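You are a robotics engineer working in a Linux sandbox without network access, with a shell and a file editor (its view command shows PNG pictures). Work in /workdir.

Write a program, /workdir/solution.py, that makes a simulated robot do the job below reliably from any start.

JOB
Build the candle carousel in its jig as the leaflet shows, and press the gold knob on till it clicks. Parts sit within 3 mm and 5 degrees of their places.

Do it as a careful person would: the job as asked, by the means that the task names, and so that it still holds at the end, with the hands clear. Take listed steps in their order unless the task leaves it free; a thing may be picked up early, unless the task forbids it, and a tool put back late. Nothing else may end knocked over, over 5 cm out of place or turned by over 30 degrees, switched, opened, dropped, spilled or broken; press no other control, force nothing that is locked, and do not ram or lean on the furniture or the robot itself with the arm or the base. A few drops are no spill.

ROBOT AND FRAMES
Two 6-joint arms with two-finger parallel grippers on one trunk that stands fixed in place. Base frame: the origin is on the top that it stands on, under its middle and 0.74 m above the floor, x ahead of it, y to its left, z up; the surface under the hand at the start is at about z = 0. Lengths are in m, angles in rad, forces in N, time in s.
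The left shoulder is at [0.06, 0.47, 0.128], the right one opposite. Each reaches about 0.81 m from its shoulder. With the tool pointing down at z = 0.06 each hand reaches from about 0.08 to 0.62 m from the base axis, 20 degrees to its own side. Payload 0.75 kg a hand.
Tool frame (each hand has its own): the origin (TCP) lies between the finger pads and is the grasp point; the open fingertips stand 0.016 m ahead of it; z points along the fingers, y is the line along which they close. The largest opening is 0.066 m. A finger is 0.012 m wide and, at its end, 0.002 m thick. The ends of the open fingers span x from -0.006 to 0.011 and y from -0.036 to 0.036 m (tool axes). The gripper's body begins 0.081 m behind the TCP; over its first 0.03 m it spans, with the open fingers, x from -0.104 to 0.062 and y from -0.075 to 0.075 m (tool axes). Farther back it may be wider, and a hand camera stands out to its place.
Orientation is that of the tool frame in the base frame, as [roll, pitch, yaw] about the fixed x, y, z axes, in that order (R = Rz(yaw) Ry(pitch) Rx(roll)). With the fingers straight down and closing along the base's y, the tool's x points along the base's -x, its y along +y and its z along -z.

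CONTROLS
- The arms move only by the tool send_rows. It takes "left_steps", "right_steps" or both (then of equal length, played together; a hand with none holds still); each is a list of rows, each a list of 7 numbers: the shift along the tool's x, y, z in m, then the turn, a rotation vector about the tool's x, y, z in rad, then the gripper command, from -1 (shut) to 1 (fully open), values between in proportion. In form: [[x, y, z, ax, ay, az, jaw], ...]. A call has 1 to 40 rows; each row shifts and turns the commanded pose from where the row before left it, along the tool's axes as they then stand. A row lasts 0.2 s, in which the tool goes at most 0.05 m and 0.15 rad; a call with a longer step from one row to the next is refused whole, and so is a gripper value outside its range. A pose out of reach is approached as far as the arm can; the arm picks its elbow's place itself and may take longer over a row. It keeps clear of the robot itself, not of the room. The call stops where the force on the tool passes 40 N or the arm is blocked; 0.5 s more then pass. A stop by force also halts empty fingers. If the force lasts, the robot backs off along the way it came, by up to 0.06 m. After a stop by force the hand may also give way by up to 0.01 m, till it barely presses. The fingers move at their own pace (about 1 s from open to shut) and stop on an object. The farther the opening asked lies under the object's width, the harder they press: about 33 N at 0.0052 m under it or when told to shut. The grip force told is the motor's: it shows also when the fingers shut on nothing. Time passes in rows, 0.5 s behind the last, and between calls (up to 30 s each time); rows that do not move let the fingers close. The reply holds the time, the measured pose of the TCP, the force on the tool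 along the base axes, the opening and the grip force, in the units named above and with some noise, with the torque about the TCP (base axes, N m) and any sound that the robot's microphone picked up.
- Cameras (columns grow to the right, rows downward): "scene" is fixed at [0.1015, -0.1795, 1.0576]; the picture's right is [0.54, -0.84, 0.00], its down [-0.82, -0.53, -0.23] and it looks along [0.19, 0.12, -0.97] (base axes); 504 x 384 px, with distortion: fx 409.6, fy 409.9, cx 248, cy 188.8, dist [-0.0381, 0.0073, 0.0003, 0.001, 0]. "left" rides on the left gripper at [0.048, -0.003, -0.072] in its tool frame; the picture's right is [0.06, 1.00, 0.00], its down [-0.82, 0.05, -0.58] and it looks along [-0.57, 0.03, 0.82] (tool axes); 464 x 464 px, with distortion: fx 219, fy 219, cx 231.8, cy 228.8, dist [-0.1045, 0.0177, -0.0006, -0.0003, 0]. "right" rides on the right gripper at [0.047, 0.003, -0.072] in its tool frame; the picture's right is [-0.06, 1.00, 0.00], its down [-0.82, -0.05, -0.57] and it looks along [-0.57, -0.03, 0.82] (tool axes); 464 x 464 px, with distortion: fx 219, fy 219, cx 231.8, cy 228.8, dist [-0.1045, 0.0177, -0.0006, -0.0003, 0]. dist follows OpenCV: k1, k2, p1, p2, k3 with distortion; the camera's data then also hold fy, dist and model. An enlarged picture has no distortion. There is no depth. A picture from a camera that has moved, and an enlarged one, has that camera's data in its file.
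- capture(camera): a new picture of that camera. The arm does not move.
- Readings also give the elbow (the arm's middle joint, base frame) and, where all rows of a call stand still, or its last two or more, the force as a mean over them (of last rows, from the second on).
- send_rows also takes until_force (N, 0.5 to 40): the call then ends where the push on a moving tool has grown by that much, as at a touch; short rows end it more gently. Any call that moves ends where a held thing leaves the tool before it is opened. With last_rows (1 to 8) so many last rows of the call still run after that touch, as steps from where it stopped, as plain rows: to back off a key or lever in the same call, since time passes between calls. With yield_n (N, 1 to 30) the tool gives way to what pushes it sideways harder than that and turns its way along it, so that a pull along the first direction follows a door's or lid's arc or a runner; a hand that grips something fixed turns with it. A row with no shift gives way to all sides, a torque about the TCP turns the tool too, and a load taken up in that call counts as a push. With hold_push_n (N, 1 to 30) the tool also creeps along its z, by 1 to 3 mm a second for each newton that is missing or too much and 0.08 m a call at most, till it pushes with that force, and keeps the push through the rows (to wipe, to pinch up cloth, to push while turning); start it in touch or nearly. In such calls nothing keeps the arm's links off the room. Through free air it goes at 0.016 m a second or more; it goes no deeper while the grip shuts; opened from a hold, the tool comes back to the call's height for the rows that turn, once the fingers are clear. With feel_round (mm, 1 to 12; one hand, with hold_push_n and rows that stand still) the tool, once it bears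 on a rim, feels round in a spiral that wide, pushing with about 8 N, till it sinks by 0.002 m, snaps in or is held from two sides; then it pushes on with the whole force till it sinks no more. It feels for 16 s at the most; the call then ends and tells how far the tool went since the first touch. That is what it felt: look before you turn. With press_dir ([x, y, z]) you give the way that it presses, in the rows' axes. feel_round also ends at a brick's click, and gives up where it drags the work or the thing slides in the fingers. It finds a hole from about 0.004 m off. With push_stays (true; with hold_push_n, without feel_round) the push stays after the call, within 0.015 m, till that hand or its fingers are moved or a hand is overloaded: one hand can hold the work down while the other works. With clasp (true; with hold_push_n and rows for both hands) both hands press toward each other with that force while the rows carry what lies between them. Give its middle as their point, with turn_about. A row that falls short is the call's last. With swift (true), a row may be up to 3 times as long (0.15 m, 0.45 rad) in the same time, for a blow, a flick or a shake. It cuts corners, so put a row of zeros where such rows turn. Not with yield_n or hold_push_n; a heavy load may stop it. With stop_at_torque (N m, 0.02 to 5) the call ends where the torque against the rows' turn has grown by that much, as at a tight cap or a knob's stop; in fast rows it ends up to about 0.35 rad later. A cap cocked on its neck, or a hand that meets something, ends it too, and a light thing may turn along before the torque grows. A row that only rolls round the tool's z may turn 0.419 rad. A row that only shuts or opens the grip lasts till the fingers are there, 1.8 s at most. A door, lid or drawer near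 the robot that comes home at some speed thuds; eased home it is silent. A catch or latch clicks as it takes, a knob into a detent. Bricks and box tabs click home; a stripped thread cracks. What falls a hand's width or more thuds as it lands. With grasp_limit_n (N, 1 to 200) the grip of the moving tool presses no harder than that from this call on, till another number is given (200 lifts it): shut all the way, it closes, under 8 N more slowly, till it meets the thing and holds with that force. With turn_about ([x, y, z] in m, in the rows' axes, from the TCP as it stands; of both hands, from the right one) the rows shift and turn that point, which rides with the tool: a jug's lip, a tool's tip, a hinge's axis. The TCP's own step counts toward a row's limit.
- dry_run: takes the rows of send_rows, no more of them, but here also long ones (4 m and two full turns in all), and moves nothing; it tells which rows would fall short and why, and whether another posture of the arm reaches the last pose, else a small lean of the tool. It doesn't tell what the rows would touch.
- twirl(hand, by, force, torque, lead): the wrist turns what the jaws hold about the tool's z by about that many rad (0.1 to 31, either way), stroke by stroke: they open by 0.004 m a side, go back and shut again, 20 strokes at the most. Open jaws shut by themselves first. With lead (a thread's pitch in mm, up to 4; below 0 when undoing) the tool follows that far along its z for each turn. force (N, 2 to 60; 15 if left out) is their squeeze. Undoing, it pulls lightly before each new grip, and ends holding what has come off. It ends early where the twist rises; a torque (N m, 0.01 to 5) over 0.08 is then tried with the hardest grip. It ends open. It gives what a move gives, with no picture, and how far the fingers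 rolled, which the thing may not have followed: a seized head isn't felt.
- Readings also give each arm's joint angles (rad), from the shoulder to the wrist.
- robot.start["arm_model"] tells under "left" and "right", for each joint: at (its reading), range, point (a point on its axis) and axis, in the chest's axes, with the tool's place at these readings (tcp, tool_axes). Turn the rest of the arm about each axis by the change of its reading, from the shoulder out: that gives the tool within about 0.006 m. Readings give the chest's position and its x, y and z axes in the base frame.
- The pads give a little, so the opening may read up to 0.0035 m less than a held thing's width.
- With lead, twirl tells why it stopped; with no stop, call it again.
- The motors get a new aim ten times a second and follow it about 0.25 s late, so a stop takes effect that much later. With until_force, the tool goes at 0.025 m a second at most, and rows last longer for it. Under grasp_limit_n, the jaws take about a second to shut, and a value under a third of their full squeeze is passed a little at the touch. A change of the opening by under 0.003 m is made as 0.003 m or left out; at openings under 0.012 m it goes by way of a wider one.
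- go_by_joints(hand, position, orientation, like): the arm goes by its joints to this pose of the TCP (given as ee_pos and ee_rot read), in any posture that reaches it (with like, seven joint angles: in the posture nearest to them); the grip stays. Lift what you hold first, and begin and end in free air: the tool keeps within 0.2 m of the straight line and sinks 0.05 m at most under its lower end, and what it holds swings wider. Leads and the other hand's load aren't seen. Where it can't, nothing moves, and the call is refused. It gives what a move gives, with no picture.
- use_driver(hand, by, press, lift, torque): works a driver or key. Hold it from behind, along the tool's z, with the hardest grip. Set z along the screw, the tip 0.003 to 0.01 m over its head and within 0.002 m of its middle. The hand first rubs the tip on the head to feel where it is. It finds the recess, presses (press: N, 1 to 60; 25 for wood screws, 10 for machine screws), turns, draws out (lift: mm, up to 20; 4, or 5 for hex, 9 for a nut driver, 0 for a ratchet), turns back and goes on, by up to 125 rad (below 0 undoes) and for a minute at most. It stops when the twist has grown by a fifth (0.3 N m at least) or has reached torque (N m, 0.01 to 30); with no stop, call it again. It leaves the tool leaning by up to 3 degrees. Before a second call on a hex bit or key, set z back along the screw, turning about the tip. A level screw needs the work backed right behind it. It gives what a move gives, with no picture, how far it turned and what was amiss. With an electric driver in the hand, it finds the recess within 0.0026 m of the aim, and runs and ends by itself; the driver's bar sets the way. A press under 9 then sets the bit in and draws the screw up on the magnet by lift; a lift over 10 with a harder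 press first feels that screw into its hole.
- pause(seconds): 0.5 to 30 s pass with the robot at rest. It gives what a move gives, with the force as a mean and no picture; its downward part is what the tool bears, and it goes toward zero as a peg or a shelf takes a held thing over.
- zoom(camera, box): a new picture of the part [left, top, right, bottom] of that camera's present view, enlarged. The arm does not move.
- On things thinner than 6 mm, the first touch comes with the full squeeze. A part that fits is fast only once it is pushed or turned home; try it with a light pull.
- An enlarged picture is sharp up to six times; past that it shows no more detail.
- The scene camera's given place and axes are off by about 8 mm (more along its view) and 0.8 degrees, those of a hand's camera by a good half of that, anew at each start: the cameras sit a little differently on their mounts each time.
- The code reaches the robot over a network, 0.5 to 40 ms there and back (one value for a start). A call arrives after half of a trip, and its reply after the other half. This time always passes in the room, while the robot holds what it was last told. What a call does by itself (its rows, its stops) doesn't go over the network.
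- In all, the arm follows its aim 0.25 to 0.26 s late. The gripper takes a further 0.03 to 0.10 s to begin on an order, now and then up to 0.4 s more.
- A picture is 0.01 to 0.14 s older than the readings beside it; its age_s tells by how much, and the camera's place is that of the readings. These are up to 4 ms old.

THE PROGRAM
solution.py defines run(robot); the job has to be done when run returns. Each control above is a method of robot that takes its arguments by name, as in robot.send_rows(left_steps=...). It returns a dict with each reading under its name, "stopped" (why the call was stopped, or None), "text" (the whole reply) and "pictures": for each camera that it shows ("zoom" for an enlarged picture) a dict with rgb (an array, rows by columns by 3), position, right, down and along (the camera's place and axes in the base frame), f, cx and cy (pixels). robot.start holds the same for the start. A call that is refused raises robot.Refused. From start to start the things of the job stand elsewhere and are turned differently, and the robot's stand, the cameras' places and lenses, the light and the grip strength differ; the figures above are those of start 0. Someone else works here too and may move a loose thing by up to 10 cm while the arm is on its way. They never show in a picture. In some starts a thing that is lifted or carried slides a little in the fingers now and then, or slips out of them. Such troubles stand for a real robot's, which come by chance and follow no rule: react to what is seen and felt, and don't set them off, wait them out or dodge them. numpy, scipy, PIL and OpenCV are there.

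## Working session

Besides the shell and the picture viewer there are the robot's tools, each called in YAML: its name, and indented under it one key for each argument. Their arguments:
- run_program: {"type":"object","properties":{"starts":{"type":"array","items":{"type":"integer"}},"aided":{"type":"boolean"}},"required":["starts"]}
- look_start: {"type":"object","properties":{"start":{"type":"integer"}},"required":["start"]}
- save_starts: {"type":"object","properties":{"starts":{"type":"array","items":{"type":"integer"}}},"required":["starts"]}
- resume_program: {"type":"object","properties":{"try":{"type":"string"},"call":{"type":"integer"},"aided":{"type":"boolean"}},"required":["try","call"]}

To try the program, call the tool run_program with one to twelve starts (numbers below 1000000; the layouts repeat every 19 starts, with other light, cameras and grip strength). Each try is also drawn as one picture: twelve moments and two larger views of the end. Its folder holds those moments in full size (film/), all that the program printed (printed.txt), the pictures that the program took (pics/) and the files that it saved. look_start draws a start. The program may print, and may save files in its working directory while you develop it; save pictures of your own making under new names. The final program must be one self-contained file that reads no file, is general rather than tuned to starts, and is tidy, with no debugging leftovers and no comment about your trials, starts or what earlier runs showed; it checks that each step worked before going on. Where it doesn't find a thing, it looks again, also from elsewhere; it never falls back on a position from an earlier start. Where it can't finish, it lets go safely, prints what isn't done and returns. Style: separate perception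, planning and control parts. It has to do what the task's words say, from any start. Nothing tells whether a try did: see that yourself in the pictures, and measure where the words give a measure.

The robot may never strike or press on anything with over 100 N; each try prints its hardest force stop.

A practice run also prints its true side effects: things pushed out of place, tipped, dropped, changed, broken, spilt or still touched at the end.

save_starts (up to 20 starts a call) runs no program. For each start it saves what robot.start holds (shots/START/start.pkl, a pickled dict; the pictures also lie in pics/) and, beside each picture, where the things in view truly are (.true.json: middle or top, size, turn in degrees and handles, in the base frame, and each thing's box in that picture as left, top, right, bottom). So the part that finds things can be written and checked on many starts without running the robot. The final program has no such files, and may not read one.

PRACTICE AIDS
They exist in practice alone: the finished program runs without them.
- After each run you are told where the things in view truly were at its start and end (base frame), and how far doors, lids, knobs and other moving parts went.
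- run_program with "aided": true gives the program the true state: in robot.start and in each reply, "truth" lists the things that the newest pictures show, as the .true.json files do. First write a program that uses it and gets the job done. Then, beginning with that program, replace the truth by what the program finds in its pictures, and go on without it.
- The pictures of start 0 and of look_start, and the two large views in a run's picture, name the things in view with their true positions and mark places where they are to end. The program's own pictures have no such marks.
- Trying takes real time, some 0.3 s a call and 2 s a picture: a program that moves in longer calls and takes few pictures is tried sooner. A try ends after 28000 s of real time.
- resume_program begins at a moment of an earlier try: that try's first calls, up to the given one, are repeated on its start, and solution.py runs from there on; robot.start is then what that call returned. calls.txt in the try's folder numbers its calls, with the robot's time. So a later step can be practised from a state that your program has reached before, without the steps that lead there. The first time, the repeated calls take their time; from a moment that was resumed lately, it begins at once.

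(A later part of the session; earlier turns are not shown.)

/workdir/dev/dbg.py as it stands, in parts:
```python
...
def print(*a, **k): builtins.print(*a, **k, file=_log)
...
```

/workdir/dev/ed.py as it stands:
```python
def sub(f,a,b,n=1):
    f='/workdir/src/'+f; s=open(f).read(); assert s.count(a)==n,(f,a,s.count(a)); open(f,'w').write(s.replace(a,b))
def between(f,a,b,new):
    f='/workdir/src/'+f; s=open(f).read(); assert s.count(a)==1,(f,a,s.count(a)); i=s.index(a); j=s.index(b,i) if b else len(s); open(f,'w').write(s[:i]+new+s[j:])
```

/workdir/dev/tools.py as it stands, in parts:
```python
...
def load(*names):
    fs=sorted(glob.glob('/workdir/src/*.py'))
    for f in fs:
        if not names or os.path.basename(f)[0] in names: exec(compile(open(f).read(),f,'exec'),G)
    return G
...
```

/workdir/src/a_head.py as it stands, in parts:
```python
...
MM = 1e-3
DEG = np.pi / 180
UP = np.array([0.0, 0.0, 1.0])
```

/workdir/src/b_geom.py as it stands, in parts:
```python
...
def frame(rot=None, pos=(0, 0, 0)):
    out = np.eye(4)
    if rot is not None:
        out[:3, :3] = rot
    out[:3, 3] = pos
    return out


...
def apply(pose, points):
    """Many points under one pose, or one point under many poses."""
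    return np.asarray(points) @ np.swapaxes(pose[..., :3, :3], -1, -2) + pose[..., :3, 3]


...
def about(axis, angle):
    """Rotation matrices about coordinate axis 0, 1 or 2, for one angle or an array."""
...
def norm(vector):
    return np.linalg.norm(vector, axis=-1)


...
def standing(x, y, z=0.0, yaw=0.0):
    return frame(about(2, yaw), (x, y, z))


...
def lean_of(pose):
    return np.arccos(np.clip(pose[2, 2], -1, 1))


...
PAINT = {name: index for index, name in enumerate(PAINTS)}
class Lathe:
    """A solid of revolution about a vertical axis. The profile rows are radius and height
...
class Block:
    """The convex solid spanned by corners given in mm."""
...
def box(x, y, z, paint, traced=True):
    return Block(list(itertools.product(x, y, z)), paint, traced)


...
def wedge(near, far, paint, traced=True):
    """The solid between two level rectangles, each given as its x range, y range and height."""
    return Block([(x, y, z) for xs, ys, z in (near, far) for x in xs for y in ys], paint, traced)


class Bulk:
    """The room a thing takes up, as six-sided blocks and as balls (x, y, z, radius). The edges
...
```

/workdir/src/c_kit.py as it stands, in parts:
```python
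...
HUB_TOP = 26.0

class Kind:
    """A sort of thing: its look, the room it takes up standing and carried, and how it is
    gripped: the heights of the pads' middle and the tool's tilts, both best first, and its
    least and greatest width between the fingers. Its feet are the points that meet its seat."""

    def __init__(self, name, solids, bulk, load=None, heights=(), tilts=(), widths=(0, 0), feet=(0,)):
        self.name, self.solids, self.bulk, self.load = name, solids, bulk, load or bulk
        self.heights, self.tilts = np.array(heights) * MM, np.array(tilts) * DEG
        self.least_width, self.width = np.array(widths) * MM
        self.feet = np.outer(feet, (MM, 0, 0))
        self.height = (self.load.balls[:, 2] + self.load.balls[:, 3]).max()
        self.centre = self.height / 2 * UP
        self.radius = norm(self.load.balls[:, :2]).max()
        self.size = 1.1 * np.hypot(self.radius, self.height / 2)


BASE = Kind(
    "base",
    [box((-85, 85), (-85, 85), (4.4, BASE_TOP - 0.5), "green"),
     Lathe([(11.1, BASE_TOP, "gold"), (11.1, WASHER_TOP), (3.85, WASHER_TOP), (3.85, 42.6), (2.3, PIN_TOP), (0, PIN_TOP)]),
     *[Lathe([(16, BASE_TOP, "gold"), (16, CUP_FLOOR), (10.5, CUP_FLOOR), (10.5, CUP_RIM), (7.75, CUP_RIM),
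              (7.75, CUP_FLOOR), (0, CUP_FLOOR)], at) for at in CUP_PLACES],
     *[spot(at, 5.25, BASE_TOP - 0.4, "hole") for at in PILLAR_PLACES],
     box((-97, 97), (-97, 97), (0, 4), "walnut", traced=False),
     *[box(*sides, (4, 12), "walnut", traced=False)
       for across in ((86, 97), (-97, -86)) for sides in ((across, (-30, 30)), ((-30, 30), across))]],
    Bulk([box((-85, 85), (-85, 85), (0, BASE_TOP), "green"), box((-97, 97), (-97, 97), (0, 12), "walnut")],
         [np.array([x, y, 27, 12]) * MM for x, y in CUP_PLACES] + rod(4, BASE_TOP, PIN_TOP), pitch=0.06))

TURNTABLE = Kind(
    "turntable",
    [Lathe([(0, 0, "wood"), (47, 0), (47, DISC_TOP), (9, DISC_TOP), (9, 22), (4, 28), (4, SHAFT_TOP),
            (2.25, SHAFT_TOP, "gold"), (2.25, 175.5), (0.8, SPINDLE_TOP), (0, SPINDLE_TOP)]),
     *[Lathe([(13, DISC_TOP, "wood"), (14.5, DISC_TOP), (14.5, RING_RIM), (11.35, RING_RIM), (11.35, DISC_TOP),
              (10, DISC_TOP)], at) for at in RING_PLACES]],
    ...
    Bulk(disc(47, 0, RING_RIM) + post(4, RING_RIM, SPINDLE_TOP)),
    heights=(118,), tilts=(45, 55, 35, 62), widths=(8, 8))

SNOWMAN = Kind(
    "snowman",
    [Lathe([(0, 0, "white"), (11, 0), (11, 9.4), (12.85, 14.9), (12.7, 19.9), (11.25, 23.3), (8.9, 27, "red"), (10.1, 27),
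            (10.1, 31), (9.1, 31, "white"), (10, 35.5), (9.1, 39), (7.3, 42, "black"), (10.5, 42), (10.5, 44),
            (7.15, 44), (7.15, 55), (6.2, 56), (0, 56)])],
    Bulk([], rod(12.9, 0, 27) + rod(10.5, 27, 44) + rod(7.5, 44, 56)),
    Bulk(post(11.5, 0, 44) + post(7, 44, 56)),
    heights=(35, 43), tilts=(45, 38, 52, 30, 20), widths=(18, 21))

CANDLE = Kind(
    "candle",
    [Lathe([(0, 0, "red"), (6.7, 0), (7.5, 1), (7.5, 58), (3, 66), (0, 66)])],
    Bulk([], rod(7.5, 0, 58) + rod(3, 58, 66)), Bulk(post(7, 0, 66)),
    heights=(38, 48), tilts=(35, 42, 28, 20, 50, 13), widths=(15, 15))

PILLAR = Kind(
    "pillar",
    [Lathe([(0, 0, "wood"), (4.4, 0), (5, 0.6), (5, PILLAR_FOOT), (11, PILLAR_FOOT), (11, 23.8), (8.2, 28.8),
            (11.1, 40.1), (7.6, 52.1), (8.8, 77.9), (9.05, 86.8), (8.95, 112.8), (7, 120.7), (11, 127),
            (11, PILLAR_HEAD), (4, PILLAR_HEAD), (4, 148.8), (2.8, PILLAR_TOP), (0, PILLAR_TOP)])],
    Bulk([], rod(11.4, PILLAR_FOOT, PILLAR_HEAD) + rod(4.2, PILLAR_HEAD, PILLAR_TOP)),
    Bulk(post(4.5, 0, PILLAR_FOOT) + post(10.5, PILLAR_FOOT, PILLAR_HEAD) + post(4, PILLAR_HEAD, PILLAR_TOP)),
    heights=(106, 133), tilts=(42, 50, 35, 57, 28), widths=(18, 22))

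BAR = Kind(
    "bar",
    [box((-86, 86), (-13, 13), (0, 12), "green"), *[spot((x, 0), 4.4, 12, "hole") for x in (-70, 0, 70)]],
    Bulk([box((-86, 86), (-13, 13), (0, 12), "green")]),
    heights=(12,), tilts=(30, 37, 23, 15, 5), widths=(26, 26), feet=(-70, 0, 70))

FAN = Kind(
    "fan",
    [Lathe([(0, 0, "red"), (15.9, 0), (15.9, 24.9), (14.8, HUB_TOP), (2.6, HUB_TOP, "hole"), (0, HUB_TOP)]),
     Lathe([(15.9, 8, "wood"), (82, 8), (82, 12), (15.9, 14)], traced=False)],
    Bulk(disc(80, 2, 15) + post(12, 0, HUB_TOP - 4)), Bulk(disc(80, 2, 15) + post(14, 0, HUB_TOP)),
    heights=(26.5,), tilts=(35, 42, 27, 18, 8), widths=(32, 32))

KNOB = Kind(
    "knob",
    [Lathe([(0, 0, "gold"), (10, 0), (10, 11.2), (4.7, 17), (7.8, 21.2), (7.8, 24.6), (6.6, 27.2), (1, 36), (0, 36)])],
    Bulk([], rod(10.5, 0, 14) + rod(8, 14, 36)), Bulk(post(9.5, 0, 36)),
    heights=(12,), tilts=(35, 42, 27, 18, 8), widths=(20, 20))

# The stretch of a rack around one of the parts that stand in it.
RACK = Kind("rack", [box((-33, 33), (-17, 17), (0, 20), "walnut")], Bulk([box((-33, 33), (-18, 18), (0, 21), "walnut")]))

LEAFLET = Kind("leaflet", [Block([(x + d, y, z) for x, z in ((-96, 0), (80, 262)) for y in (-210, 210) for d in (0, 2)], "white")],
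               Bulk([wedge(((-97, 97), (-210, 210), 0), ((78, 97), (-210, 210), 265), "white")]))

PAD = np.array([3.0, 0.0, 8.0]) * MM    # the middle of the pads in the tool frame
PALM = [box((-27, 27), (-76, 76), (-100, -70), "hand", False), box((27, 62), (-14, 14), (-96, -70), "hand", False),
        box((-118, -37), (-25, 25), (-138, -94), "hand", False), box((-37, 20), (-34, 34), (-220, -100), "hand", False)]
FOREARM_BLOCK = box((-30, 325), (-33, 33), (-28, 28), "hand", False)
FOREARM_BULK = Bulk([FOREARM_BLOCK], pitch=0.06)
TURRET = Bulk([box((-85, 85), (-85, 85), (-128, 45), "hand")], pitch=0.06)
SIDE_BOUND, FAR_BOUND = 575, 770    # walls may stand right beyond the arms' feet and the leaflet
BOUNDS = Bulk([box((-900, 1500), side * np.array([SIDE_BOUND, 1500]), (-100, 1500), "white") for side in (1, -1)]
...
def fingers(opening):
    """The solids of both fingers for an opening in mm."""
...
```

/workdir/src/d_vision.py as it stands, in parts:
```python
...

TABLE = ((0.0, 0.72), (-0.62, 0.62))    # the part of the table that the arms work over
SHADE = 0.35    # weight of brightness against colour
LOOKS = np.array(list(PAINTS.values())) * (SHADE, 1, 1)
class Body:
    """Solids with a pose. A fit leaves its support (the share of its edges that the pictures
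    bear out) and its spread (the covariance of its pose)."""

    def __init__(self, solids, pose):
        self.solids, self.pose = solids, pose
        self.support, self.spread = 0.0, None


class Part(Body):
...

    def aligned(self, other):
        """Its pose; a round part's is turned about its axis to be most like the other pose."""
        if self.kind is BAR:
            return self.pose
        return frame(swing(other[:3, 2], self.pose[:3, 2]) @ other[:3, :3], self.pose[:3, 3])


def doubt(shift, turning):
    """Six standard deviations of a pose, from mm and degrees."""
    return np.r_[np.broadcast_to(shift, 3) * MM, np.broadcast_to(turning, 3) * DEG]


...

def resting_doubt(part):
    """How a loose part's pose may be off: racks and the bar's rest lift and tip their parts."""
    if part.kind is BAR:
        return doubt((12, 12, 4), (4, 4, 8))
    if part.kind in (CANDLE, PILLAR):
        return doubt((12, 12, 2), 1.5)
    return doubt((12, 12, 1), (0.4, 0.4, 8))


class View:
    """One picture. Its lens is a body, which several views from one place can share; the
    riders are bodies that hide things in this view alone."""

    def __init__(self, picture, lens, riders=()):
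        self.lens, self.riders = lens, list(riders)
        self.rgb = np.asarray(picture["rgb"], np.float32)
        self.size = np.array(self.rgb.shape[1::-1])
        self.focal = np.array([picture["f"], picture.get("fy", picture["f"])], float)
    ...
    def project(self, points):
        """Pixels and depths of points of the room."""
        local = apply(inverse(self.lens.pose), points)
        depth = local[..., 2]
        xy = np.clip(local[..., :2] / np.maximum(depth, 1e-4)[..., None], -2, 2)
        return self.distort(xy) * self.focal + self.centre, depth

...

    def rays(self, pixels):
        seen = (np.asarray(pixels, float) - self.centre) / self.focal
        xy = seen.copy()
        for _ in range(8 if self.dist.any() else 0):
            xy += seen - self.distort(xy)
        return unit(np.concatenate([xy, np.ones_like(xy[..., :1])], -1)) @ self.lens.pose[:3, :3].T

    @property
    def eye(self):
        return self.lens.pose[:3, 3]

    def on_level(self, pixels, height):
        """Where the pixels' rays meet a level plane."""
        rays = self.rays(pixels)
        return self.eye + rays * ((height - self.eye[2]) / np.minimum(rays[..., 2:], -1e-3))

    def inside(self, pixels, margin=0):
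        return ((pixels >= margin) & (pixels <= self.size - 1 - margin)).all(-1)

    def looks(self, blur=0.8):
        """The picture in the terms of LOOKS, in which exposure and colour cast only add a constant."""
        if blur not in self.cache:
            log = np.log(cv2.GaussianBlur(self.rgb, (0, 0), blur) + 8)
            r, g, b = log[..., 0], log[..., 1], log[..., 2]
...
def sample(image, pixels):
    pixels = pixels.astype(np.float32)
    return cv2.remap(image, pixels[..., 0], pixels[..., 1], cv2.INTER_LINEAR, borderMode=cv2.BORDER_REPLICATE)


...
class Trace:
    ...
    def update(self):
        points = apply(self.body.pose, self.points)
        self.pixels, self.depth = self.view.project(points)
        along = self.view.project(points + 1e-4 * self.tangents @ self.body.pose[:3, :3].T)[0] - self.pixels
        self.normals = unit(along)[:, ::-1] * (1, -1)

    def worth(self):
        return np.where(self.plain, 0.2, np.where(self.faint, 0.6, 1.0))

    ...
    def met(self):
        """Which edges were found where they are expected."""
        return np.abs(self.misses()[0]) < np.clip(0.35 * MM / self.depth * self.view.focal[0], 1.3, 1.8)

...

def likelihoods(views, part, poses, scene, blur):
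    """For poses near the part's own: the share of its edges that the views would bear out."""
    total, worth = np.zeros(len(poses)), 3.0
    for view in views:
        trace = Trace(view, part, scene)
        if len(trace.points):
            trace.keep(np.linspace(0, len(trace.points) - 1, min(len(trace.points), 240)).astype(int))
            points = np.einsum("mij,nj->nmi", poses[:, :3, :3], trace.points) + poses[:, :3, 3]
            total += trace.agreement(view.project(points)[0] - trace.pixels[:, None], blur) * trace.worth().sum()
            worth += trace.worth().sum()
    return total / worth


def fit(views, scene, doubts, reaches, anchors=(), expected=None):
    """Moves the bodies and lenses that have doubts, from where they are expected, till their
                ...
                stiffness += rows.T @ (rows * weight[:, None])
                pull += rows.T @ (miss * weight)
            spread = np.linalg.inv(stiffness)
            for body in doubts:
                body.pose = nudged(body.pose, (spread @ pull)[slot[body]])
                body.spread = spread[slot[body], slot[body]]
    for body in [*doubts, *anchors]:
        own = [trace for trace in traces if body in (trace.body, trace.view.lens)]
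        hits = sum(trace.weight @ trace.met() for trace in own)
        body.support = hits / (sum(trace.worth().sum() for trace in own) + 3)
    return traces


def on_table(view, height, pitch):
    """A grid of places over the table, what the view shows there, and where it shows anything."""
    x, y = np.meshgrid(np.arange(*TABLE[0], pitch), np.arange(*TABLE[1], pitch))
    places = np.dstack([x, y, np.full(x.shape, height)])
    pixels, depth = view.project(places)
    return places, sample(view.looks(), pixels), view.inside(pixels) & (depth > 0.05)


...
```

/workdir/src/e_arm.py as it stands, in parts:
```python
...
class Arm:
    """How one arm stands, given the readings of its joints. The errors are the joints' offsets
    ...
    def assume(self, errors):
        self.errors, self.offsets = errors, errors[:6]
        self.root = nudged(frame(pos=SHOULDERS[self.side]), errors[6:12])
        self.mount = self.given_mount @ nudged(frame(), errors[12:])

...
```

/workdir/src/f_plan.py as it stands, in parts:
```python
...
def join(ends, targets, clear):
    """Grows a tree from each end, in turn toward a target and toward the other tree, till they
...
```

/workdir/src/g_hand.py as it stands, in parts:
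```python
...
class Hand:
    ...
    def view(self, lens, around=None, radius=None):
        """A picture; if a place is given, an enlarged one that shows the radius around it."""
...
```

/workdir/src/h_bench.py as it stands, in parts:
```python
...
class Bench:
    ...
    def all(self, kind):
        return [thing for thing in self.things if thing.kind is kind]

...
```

View /workdir/out/m.png

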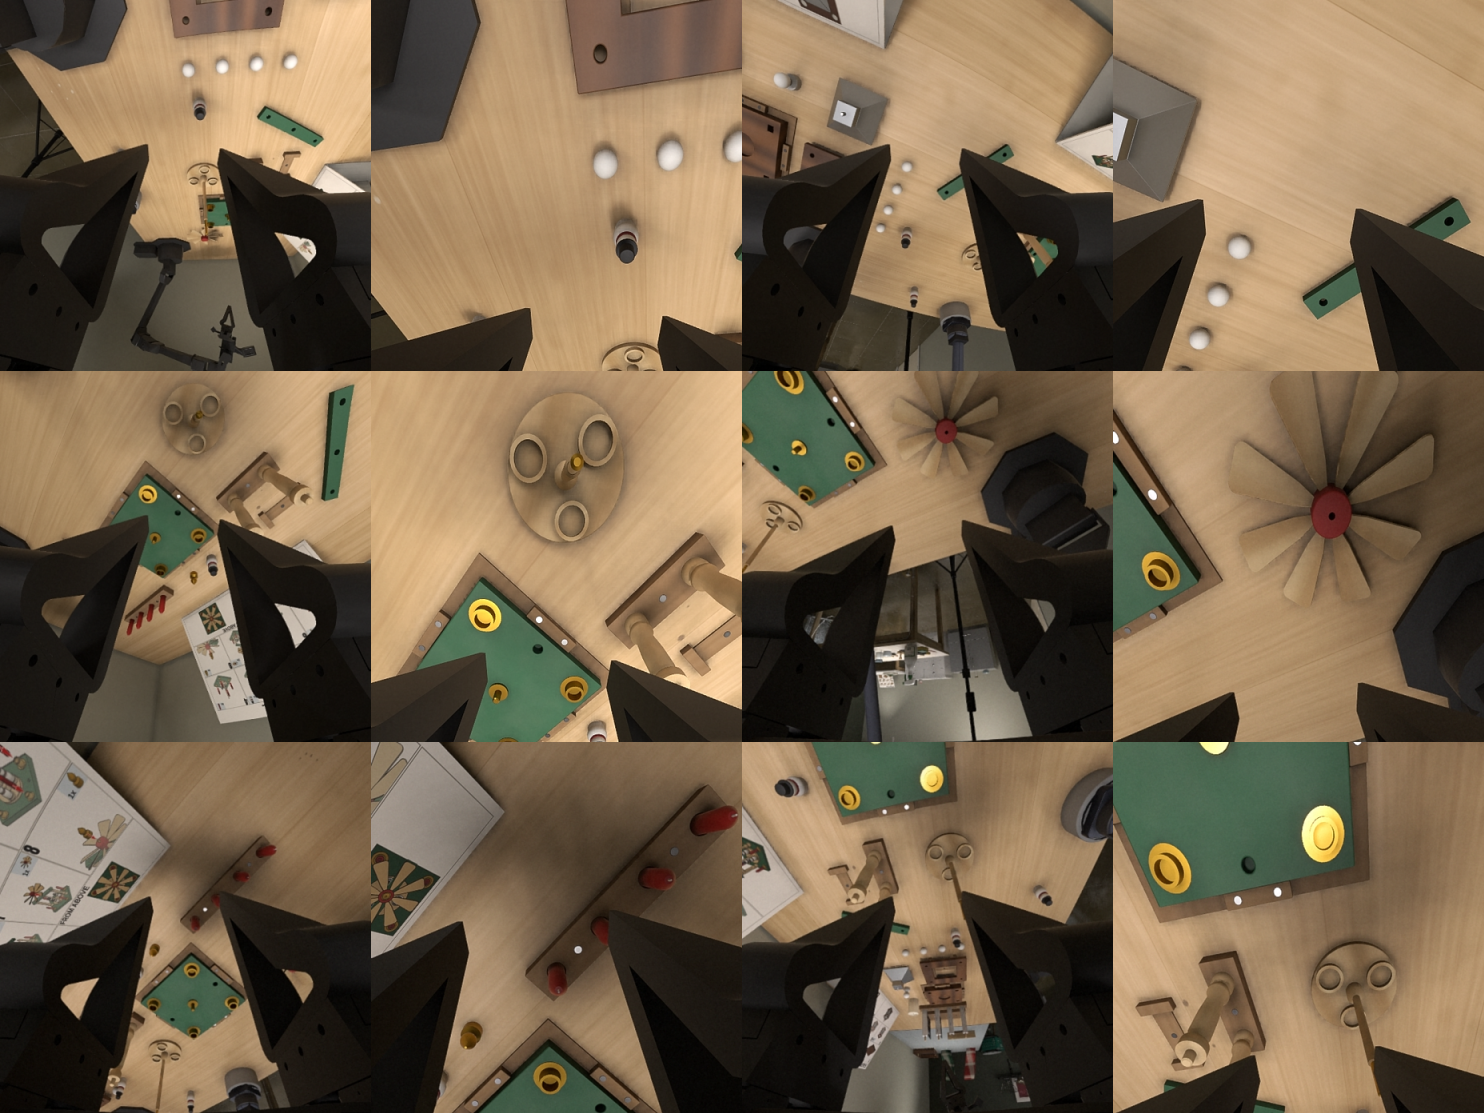

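```bash
cd /workdir; cp -r src /workdir/dev/src_bak1; cat > dev/e1.py <<'E'
from ed import *
# ---------------- kit
between('c_kit.py','class Kind:','BASE = Kind(','''class Kind:
    """A sort of thing.

    solids, bulk, load   its look, and the room it takes up standing and carried
    count                how many of them the kit has
    mark, paint          a point in it, by whose colour it is looked for
    period               the turn after which it looks the same; 0 if it is round
    levels, lying        how high its foot may stand; its lean and its foot's height when it lies
    heights, tilts       where the pads' middle grips it and how the tool leans, both best first
    widths               its least and greatest width between the fingers
    feet                 the points along its x that meet its seat
    """

    def __init__(self, name, solids, bulk, load=None, count=1, mark=(0, 0, 0), paint="wood", period=0,
                 levels=(0,), lying=None, heights=(), tilts=(), widths=(0, 0), feet=(0,)):
        self.name, self.solids, self.bulk, self.load, self.count = name, solids, bulk, load or bulk, count
        self.mark, self.paint, self.period = np.array(mark) * MM, PAINT[paint], period * DEG
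        self.levels, self.lying = np.array(levels) * MM, lying and frame(about(1, lying[0] * DEG), lying[1] * MM * UP)
        self.heights, self.tilts = np.array(heights) * MM, np.array(tilts) * DEG
        self.least_width, self.width = np.array(widths) * MM
        self.feet = np.outer(feet, (MM, 0, 0))
        self.height = (self.load.balls[:, 2] + self.load.balls[:, 3]).max()
        self.centre = self.height / 2 * UP
        self.radius = norm(self.load.balls[:, :2]).max()
        self.size = 1.1 * np.hypot(self.radius, self.height / 2)


''')
sub('c_kit.py','    heights=(118,), tilts','    mark=(0, 0, 160), paint="gold", period=120, lying=(105, 47.5),\n    heights=(118,), tilts')
sub('c_kit.py','    heights=(35, 43), tilts','    count=3, mark=(0, 0, 48), paint="black", lying=(95, 14.4),\n    heights=(35, 43), tilts')
sub('c_kit.py','    heights=(38, 48), tilts','    count=4, mark=(0, 0, 45), paint="red", levels=(4,), lying=(90, 7.5),\n    heights=(38, 48), tilts')
sub('c_kit.py','    heights=(106, 133), tilts','    count=2, mark=(0, 0, 132), levels=(6,), lying=(90, 11),\n    heights=(106, 133), tilts')
sub('c_kit.py','    heights=(12,), tilts=(30,','    mark=(0, 8.5, 12), paint="green", period=180, levels=(0, 10),\n    heights=(12,), tilts=(30,')
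sub('c_kit.py','    heights=(26.5,), tilts','    mark=(0, 8, 24), paint="red",\n    heights=(25.5,), tilts')
sub('c_kit.py','    heights=(12,), tilts=(35,','    mark=(0, 0, 10), paint="gold", lying=(95, 10.7),\n    heights=(12,), tilts=(35,')
sub('c_kit.py','''(2.6, HUB_TOP, "hole"), (0, HUB_TOP)]),
     Lathe([(15.9, 8, "wood"), (82, 8), (82, 12), (15.9, 14)], traced=False)],''','''(2.6, HUB_TOP, "hole"), (0, HUB_TOP)])],''')
sub('c_kit.py','# The stretch of a rack','KIT = [BAR, TURNTABLE, FAN, PILLAR, SNOWMAN, CANDLE, KNOB]    # the larger parts first\n\n# The stretch of a rack')
between('c_kit.py','LEAFLET = Kind(','PAD = ','''LEAFLET = Kind(
    "leaflet",
    [Block([(x + d, y, z) for x, z in ((-96, 0), (80, 262)) for y in (-210, 210) for d in (0, 2)], "white")],
    Bulk([wedge(((-97, 97), (-210, 210), 0), ((78, 97), (-210, 210), 265), "white")]),
    mark=(-90, 0, 9), paint="white")

# Kept clear till it is known where the leaflet stands.
FAR_END = Kind("far end", [], Bulk([box((620, 900), (-900, 900), (0, 280), "white")], pitch=9))

''')
# ---------------- vision
sub('d_vision.py','TABLE = ((0.0, 0.72), (-0.62, 0.62))','TABLE = ((0.02, 0.68), (-0.58, 0.58))')
sub('d_vision.py','''    """Solids with a pose. A fit leaves its support (the share of its edges that the pictures
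    bear out) and its spread (the covariance of its pose)."""''','''    """Solids with a pose. A fit leaves how many of its edge points should show, its support
    (the share of them that the pictures bear out) and its spread (the covariance of its pose)."""''')
sub('d_vision.py','self.support, self.spread = 0.0, None','self.showing, self.support, self.spread = 0.0, 0.0, None')
sub('d_vision.py','''        hits = sum(trace.weight @ trace.met() for trace in own)
        body.support = hits / (sum(trace.worth().sum() for trace in own) + 3)
    return traces
''','''        body.showing = sum(trace.worth().sum() for trace in own)
        body.support = sum(trace.weight @ trace.met() for trace in own) / (body.showing + 3)
    return traces


def best_fit(part, starts, doubts, fitting):
    """Runs a fit of the bodies that have doubts once for each of the part's starting poses,
    and keeps the result in which the part has the most support."""
    before, results = {body: body.pose for body in doubts}, []
    for start in starts:
        for body, pose in before.items():
            body.pose = pose
        part.pose = start
        fitting()
        results.append({body: vars(body).copy() for body in doubts})
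    for body, state in max(results, key=lambda result: result[part]["support"]).items():
        vars(body).update(state)


def peaks(kind, poses, scores, apart):
    """The numbers of the poses that score best, best first, no two closer than given."""
    outline = np.array([(0, 0, 0), (0, 0, kind.height), *kind.feet[::2] * 0.5])
    points = np.einsum("mij,nj->mni", poses[:, :3, :3], outline) + poses[:, None, :3, 3]
    left = np.argsort(-scores)
    while len(left):
        yield left[0]
        left = left[norm(points[left] - points[left[0]]).max(1) > apart]
''')
sub('d_vision.py','def likelihoods(views, part, poses, scene, blur):','def likelihoods(views, part, poses, scene, blur, most=240):')
sub('d_vision.py','min(len(trace.points), 240)','min(len(trace.points), most)')
between('d_vision.py','def resting_doubt','class View:','''def resting_doubt(part):
    """How a loose part's pose may be off. Racks and the bar's rest lift and tip their parts,
    and what has fallen may lean on anything."""
    if part.kind is BAR or not part.upright:
        return doubt((12, 12, 4), (4, 4, 8))
    if part.kind in (CANDLE, PILLAR):
        return doubt((12, 12, 2), 1.5)
    return doubt((12, 12, 1), (0.4, 0.4, 8))


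''')
sub('d_vision.py','''    def aligned(self, other):''','''    @property
    def middle(self):
        return apply(self.pose, self.kind.centre)

    @property
    def upright(self):
        return lean_of(self.pose) < 4 * DEG

    def aligned(self, other):''')
sub('d_vision.py','''def on_table(view, height, pitch):
    """A grid of places over the table, what the view shows there, and where it shows anything."""
    x, y = np.meshgrid(np.arange(*TABLE[0], pitch), np.arange(*TABLE[1], pitch))
    places = np.dstack([x, y, np.full(x.shape, height)])
    pixels, depth = view.project(places)
    return places, sample(view.looks(), pixels), view.inside(pixels) & (depth > 0.05)
''','''def table_grid(pitch, height=0.0):
    x, y = np.meshgrid(np.arange(*TABLE[0], pitch), np.arange(*TABLE[1], pitch))
    return np.dstack([x, y, np.full(x.shape, height)])


def on_table(view, height, pitch):
    """A grid of places over the table, what the view shows there, and where it shows anything."""
    places = table_grid(pitch, height)
    pixels, depth = view.project(places)
    return places, sample(view.looks(), pixels), view.inside(pixels) & (depth > 0.05)
''')
E
cd dev; python3 e1.py; cat > ../src/d_wsearch.py <<'E'
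SIGHT = 0.65    # how far a hand's camera is trusted to see


def against_table(view):
    """The view's looks less those of the table, which fills most of what is bright and warm in it."""
    if "against" not in view.cache:
        looks, seen = on_table(view, 0.0, 8 * MM)[1:]
        looks = looks[seen & (looks[..., 0] > SHADE * 3.8) & (looks[..., 2] > 0.15)]
        view.cache["against"] = view.looks() - (np.median(looks, 0) if len(looks) else LOOKS[0])
    return view.cache["against"]


def busy(view, reach):
    """Where the view has an edge within reach pixels."""
    slopes = [cv2.Sobel(view.looks(1.5), cv2.CV_32F, dx, 1 - dx, scale=1 / 8) for dx in (0, 1)]
    edges = (norm(np.dstack(slopes)) > 0.012).astype(np.uint8)
    return cv2.dilate(edges, np.ones((2 * reach + 1,) * 2, np.uint8)) > 0


def bare_table(view, pitch):
    """Which places of the table's grid the view shows as plain table top."""
    places = table_grid(pitch)
    pixels, depth = view.project(places)
    change = against_table(view)
    plain = (norm(change[..., 1:]) < 0.13) & (change[..., 0] > -0.5 * SHADE) & ~busy(view, 2)
    return view.inside(pixels) & (depth > 0.05) & (depth < SIGHT) & (sample(plain.astype(np.float32), pixels) > 0.9)


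def sightings(view, kind, attitudes, level_at):
    """Poses, with their scores, in which a thing of that kind would match the view. Each of the
    attitudes is tried wherever the view has edges and the colour of the kind's mark."""
    change, wanted = against_table(view), LOOKS[kind.paint] - LOOKS[0]
    likely = busy(view, 10) & ((norm(change - wanted) < norm(change)) | (kind.paint == PAINT["wood"]))
    pixels = np.argwhere(likely[::3, ::3])[:, ::-1] * 3
    cells = (pixels // (0.2 * view.focal)) @ (1, 100)
    found = [(np.zeros((0, 4, 4)), np.zeros(0))]
    for attitude in attitudes if len(pixels) else ():
        mark = apply(attitude, kind.mark)
        places = view.on_level(pixels, mark[2])
        places = view.on_level(pixels, mark[2] + level_at(places)[:, None])
        within = ((places[:, :2] > np.min(TABLE, 1)) & (places[:, :2] < np.max(TABLE, 1))).all(1)
        within &= norm(places - view.eye) < SIGHT
        for cell in np.unique(cells[within]):
            poses = np.repeat(attitude[None], (within & (cells == cell)).sum(), 0)
            poses[:, :3, 3] += places[within & (cells == cell)] - mark
            typical = poses[norm(poses[:, :3, 3] - poses[:, :3, 3].mean(0)).argmin()]
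            scores = likelihoods([view], Part(kind, typical), poses, [], 2.0, most=60)
            found.append((poses[scores > 0.2], scores[scores > 0.2]))
    return [np.concatenate(column) for column in zip(*found)]


def attitudes_of(kind, lying):
    """A kind's poses at the origin, in steps that move its far ends by about 8 mm."""
    if lying:
        yaws = np.linspace(0, 2 * np.pi, int(np.pi * kind.height / (8 * MM)), endpoint=False)
        return [] if kind.lying is None else [standing(0, 0, 0, yaw) @ kind.lying for yaw in yaws]
    yaws = np.arange(0, kind.period or 1e-6, 8 * MM / kind.radius)
    return [standing(0, 0, level, yaw) for level in kind.levels for yaw in yaws]
E
cat > z6.py <<'E'
from tools import *
globals().update(load())
KN={k.name:k for k in KIT+[LEAFLET,RACK,BASE]}
def dataset(f):
    S=pickle.load(open(f,'rb')); arms={}
    for side,(e,m) in zip(('left','right'),S['arms']): arms[side]=Arm(side,m); arms[side].assume(e)
    V=[]
    for d in S['D']:
        if d['cam']=='scene': continue
        tool=arms[d['cam']].tool(d['joints'][d['cam']=='right'])
        V.append(View(d['pic'],Body([],d['pose']),[Body(fingers(66),tool),Body(PALM,tool)]))
    return S,V,[Part(KN[n],p) for n,p in S['things']]
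if __name__=='__main__':
  for f in sorted(glob.glob('/workdir/runs/02[23]*/survey.pkl'))[int(sys.argv[1]):int(sys.argv[2])]:
    S,V,T=dataset(f); base=Part(BASE,S['base']); print(f[14:25])
    for kind in KIT:
        t=time.time(); R=[sightings(v,kind,attitudes_of(kind,False),lambda p:0*p[:,0]) for v in V]
        poses,scores=[np.concatenate(c) for c in zip(*R)]; t=time.time()-t; out=[]
        for i in itertools.islice(peaks(kind,poses,scores,.02),kind.count+4):
            p=Part(kind,poses[i]); vs=[v for v in V if v.inside(v.project(p.middle)[0],-20) and .05<v.project(p.middle)[1]<SIGHT]
            fit(vs,[base,p],{p:resting_doubt(p)},(6,4,3,2))
            d=min([norm(q.middle-p.middle) for q in T if q.kind is kind]+[9])
            out.append(f"{scores[i]:.2f}/{p.support:.2f}"+(f"[{d/MM:.0f}]" if d<.015 else ''))
        print(f"  {kind.name[:4]} {t:.0f}s",' '.join(out))
E
python3 z6.py 0 4
```

```text
022_start19
  bar 95s 0.52/0.69[1] 0.50/0.30 0.42/0.55 0.41/0.69 0.39/0.25
  turn 10s 0.43/0.48[1] 0.28/0.14 0.21/0.14
  fan 0s 0.38/0.60[1] 0.36/0.05 0.34/0.31 0.28/0.48 0.27/0.42
  pill 5s 0.46/0.13 0.44/0.02 0.42/0.22 0.40/0.13 0.39/0.39 0.38/0.14
  snow 2s 0.53/0.58[1] 0.52/0.51[0] 0.52/0.54[1] 0.34/0.20 0.34/0.12 0.32/0.18 0.31/0.08
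  cand 0s 0.63/0.82[2] 0.61/0.83[2] 0.60/0.65[2] 0.57/0.58[2] 0.52/0.23 0.23/0.31
  knob 0s 0.57/0.60[1] 0.51/0.57 0.49/0.56 0.45/0.62 0.40/0.49
022_start20
  bar 69s 0.67/0.85[2] 0.49/0.55[12] 0.44/0.50 0.41/0.43 0.36/0.21
  turn 10s 0.28/0.15
  fan 0s 0.48/0.55[1] 0.23/0.45 0.22/0.20 0.22/0.24 0.21/0.50
  pill 7s 0.44/0.30 0.44/0.04 0.39/0.23 0.38/0.09 0.37/0.18 0.37/0.18
  snow 2s 0.53/0.72[1] 0.52/0.39[2] 0.47/0.63[2] 0.33/0.07 0.32/0.17 0.31/0.14 0.30/0.12
  cand 0s 0.62/0.71[3] 0.60/0.59[2] 0.59/0.70[3] 0.52/0.52[3] 0.36/0.22[10] 0.31/0.33[13] 0.30/0.31
  knob 0s 0.58/0.72 0.53/0.76[1] 0.51/0.16 0.50/0.20 0.49/0.48
022_start22
  bar 74s 0.63/0.81[3] 0.56/0.33 0.49/0.49 0.47/0.75 0.44/0.46
  turn 11s 0.23/0.13
  fan 0s 0.28/0.52[2] 0.25/0.19 0.24/0.14 0.22/0.21
  pill 4s 0.45/0.22 0.40/0.20 0.40/0.18 0.39/0.08 0.37/0.22 0.37/0.17
  snow 2s 0.55/0.47[2] 0.34/0.12 0.33/0.22 0.33/0.06 0.32/0.26 0.32/0.31 0.31/0.07
  cand 0s 0.66/0.61[3] 0.62/0.63[4] 0.57/0.58[2] 0.50/0.56[4] 0.43/0.22[14] 0.29/0.28 0.28/0.24
  knob 0s 0.60/0.74[3] 0.51/0.29 0.49/0.74 0.47/0.24 0.43/0.25
022_start23
  bar 69s 0.65/0.75[1] 0.59/0.38 0.50/0.14 0.48/0.46 0.45/0.75
  turn 6s 
  fan 0s 0.36/0.49 0.29/0.17 0.26/0.05 0.22/0.24 0.21/0.45
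  pill 6s 0.46/0.13 0.40/0.52[1] 0.38/0.20 0.38/0.23 0.36/0.13 0.32/0.14
  snow 2s 0.52/0.47[1] 0.48/0.48[0] 0.45/0.30[0] 0.33/0.04 0.33/0.04 0.32/0.10 0.31/0.09
  cand 0s 0.57/0.75[1] 0.54/0.78[2] 0.48/0.52[1]
  knob 0s 0.58/0.67[1] 0.46/0.71 0.43/0.43 0.40/0.12 0.40/0.64
```

```bash
cd /workdir; ls; wc -l src/*.py; ls dev; ls runs
```

```text
dev
out
pics
runs
shots
solution.py
src
start0
    22 src/a_head.py
   253 src/b_geom.py
   152 src/c_kit.py
   376 src/d_vision.py
    58 src/d_wsearch.py
   156 src/e_arm.py
   134 src/f_plan.py
   218 src/f_seats.py
   234 src/g_hand.py
   191 src/h_bench.py
     3 src/i_scout.py
   247 src/j_fit.py
    37 src/k_job.py
  2081 total
__pycache__
build.py
dbg.py
dump.py
e1.py
ed.py
fm.py
kin0.py
layouts.pkl
lg.sh
mont.py
s2.py
shape.py
sheet.py
sim.py
src_bak1
st.py
t1.py
t2.py
t3.py
t4.py
t5.py
t6.py
t7.py
t8.py
t9.py
tl.sh
tools.py
tr.py
u1.py
u2.py
u3.py
u4.py
u5.py
u6.py
v1.py
v2.py
v3.py
w1.py
w2.py
w3.py
w4.py
w5.py
x1.py
x2.py
x3.py
x4.py
y1.py
y2.py
y3.py
y4.py
y5.py
y6.py
z1.py
z2.py
z3.py
z4.py
z5.py
z6.py
020_start0
020_start5
020_start7
021_start0
021_start10
021_start12
021_start13
021_start14
021_start15
021_start16
021_start17
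021_start3
021_start5
021_start6
021_start8
022_start19
022_start20
022_start22
022_start23
022_start24
022_start27
022_start29
022_start33
022_start35
022_start36
023_start0
023_start11
023_start12
023_start15
023_start18
023_start2
023_start7
023_start9
```

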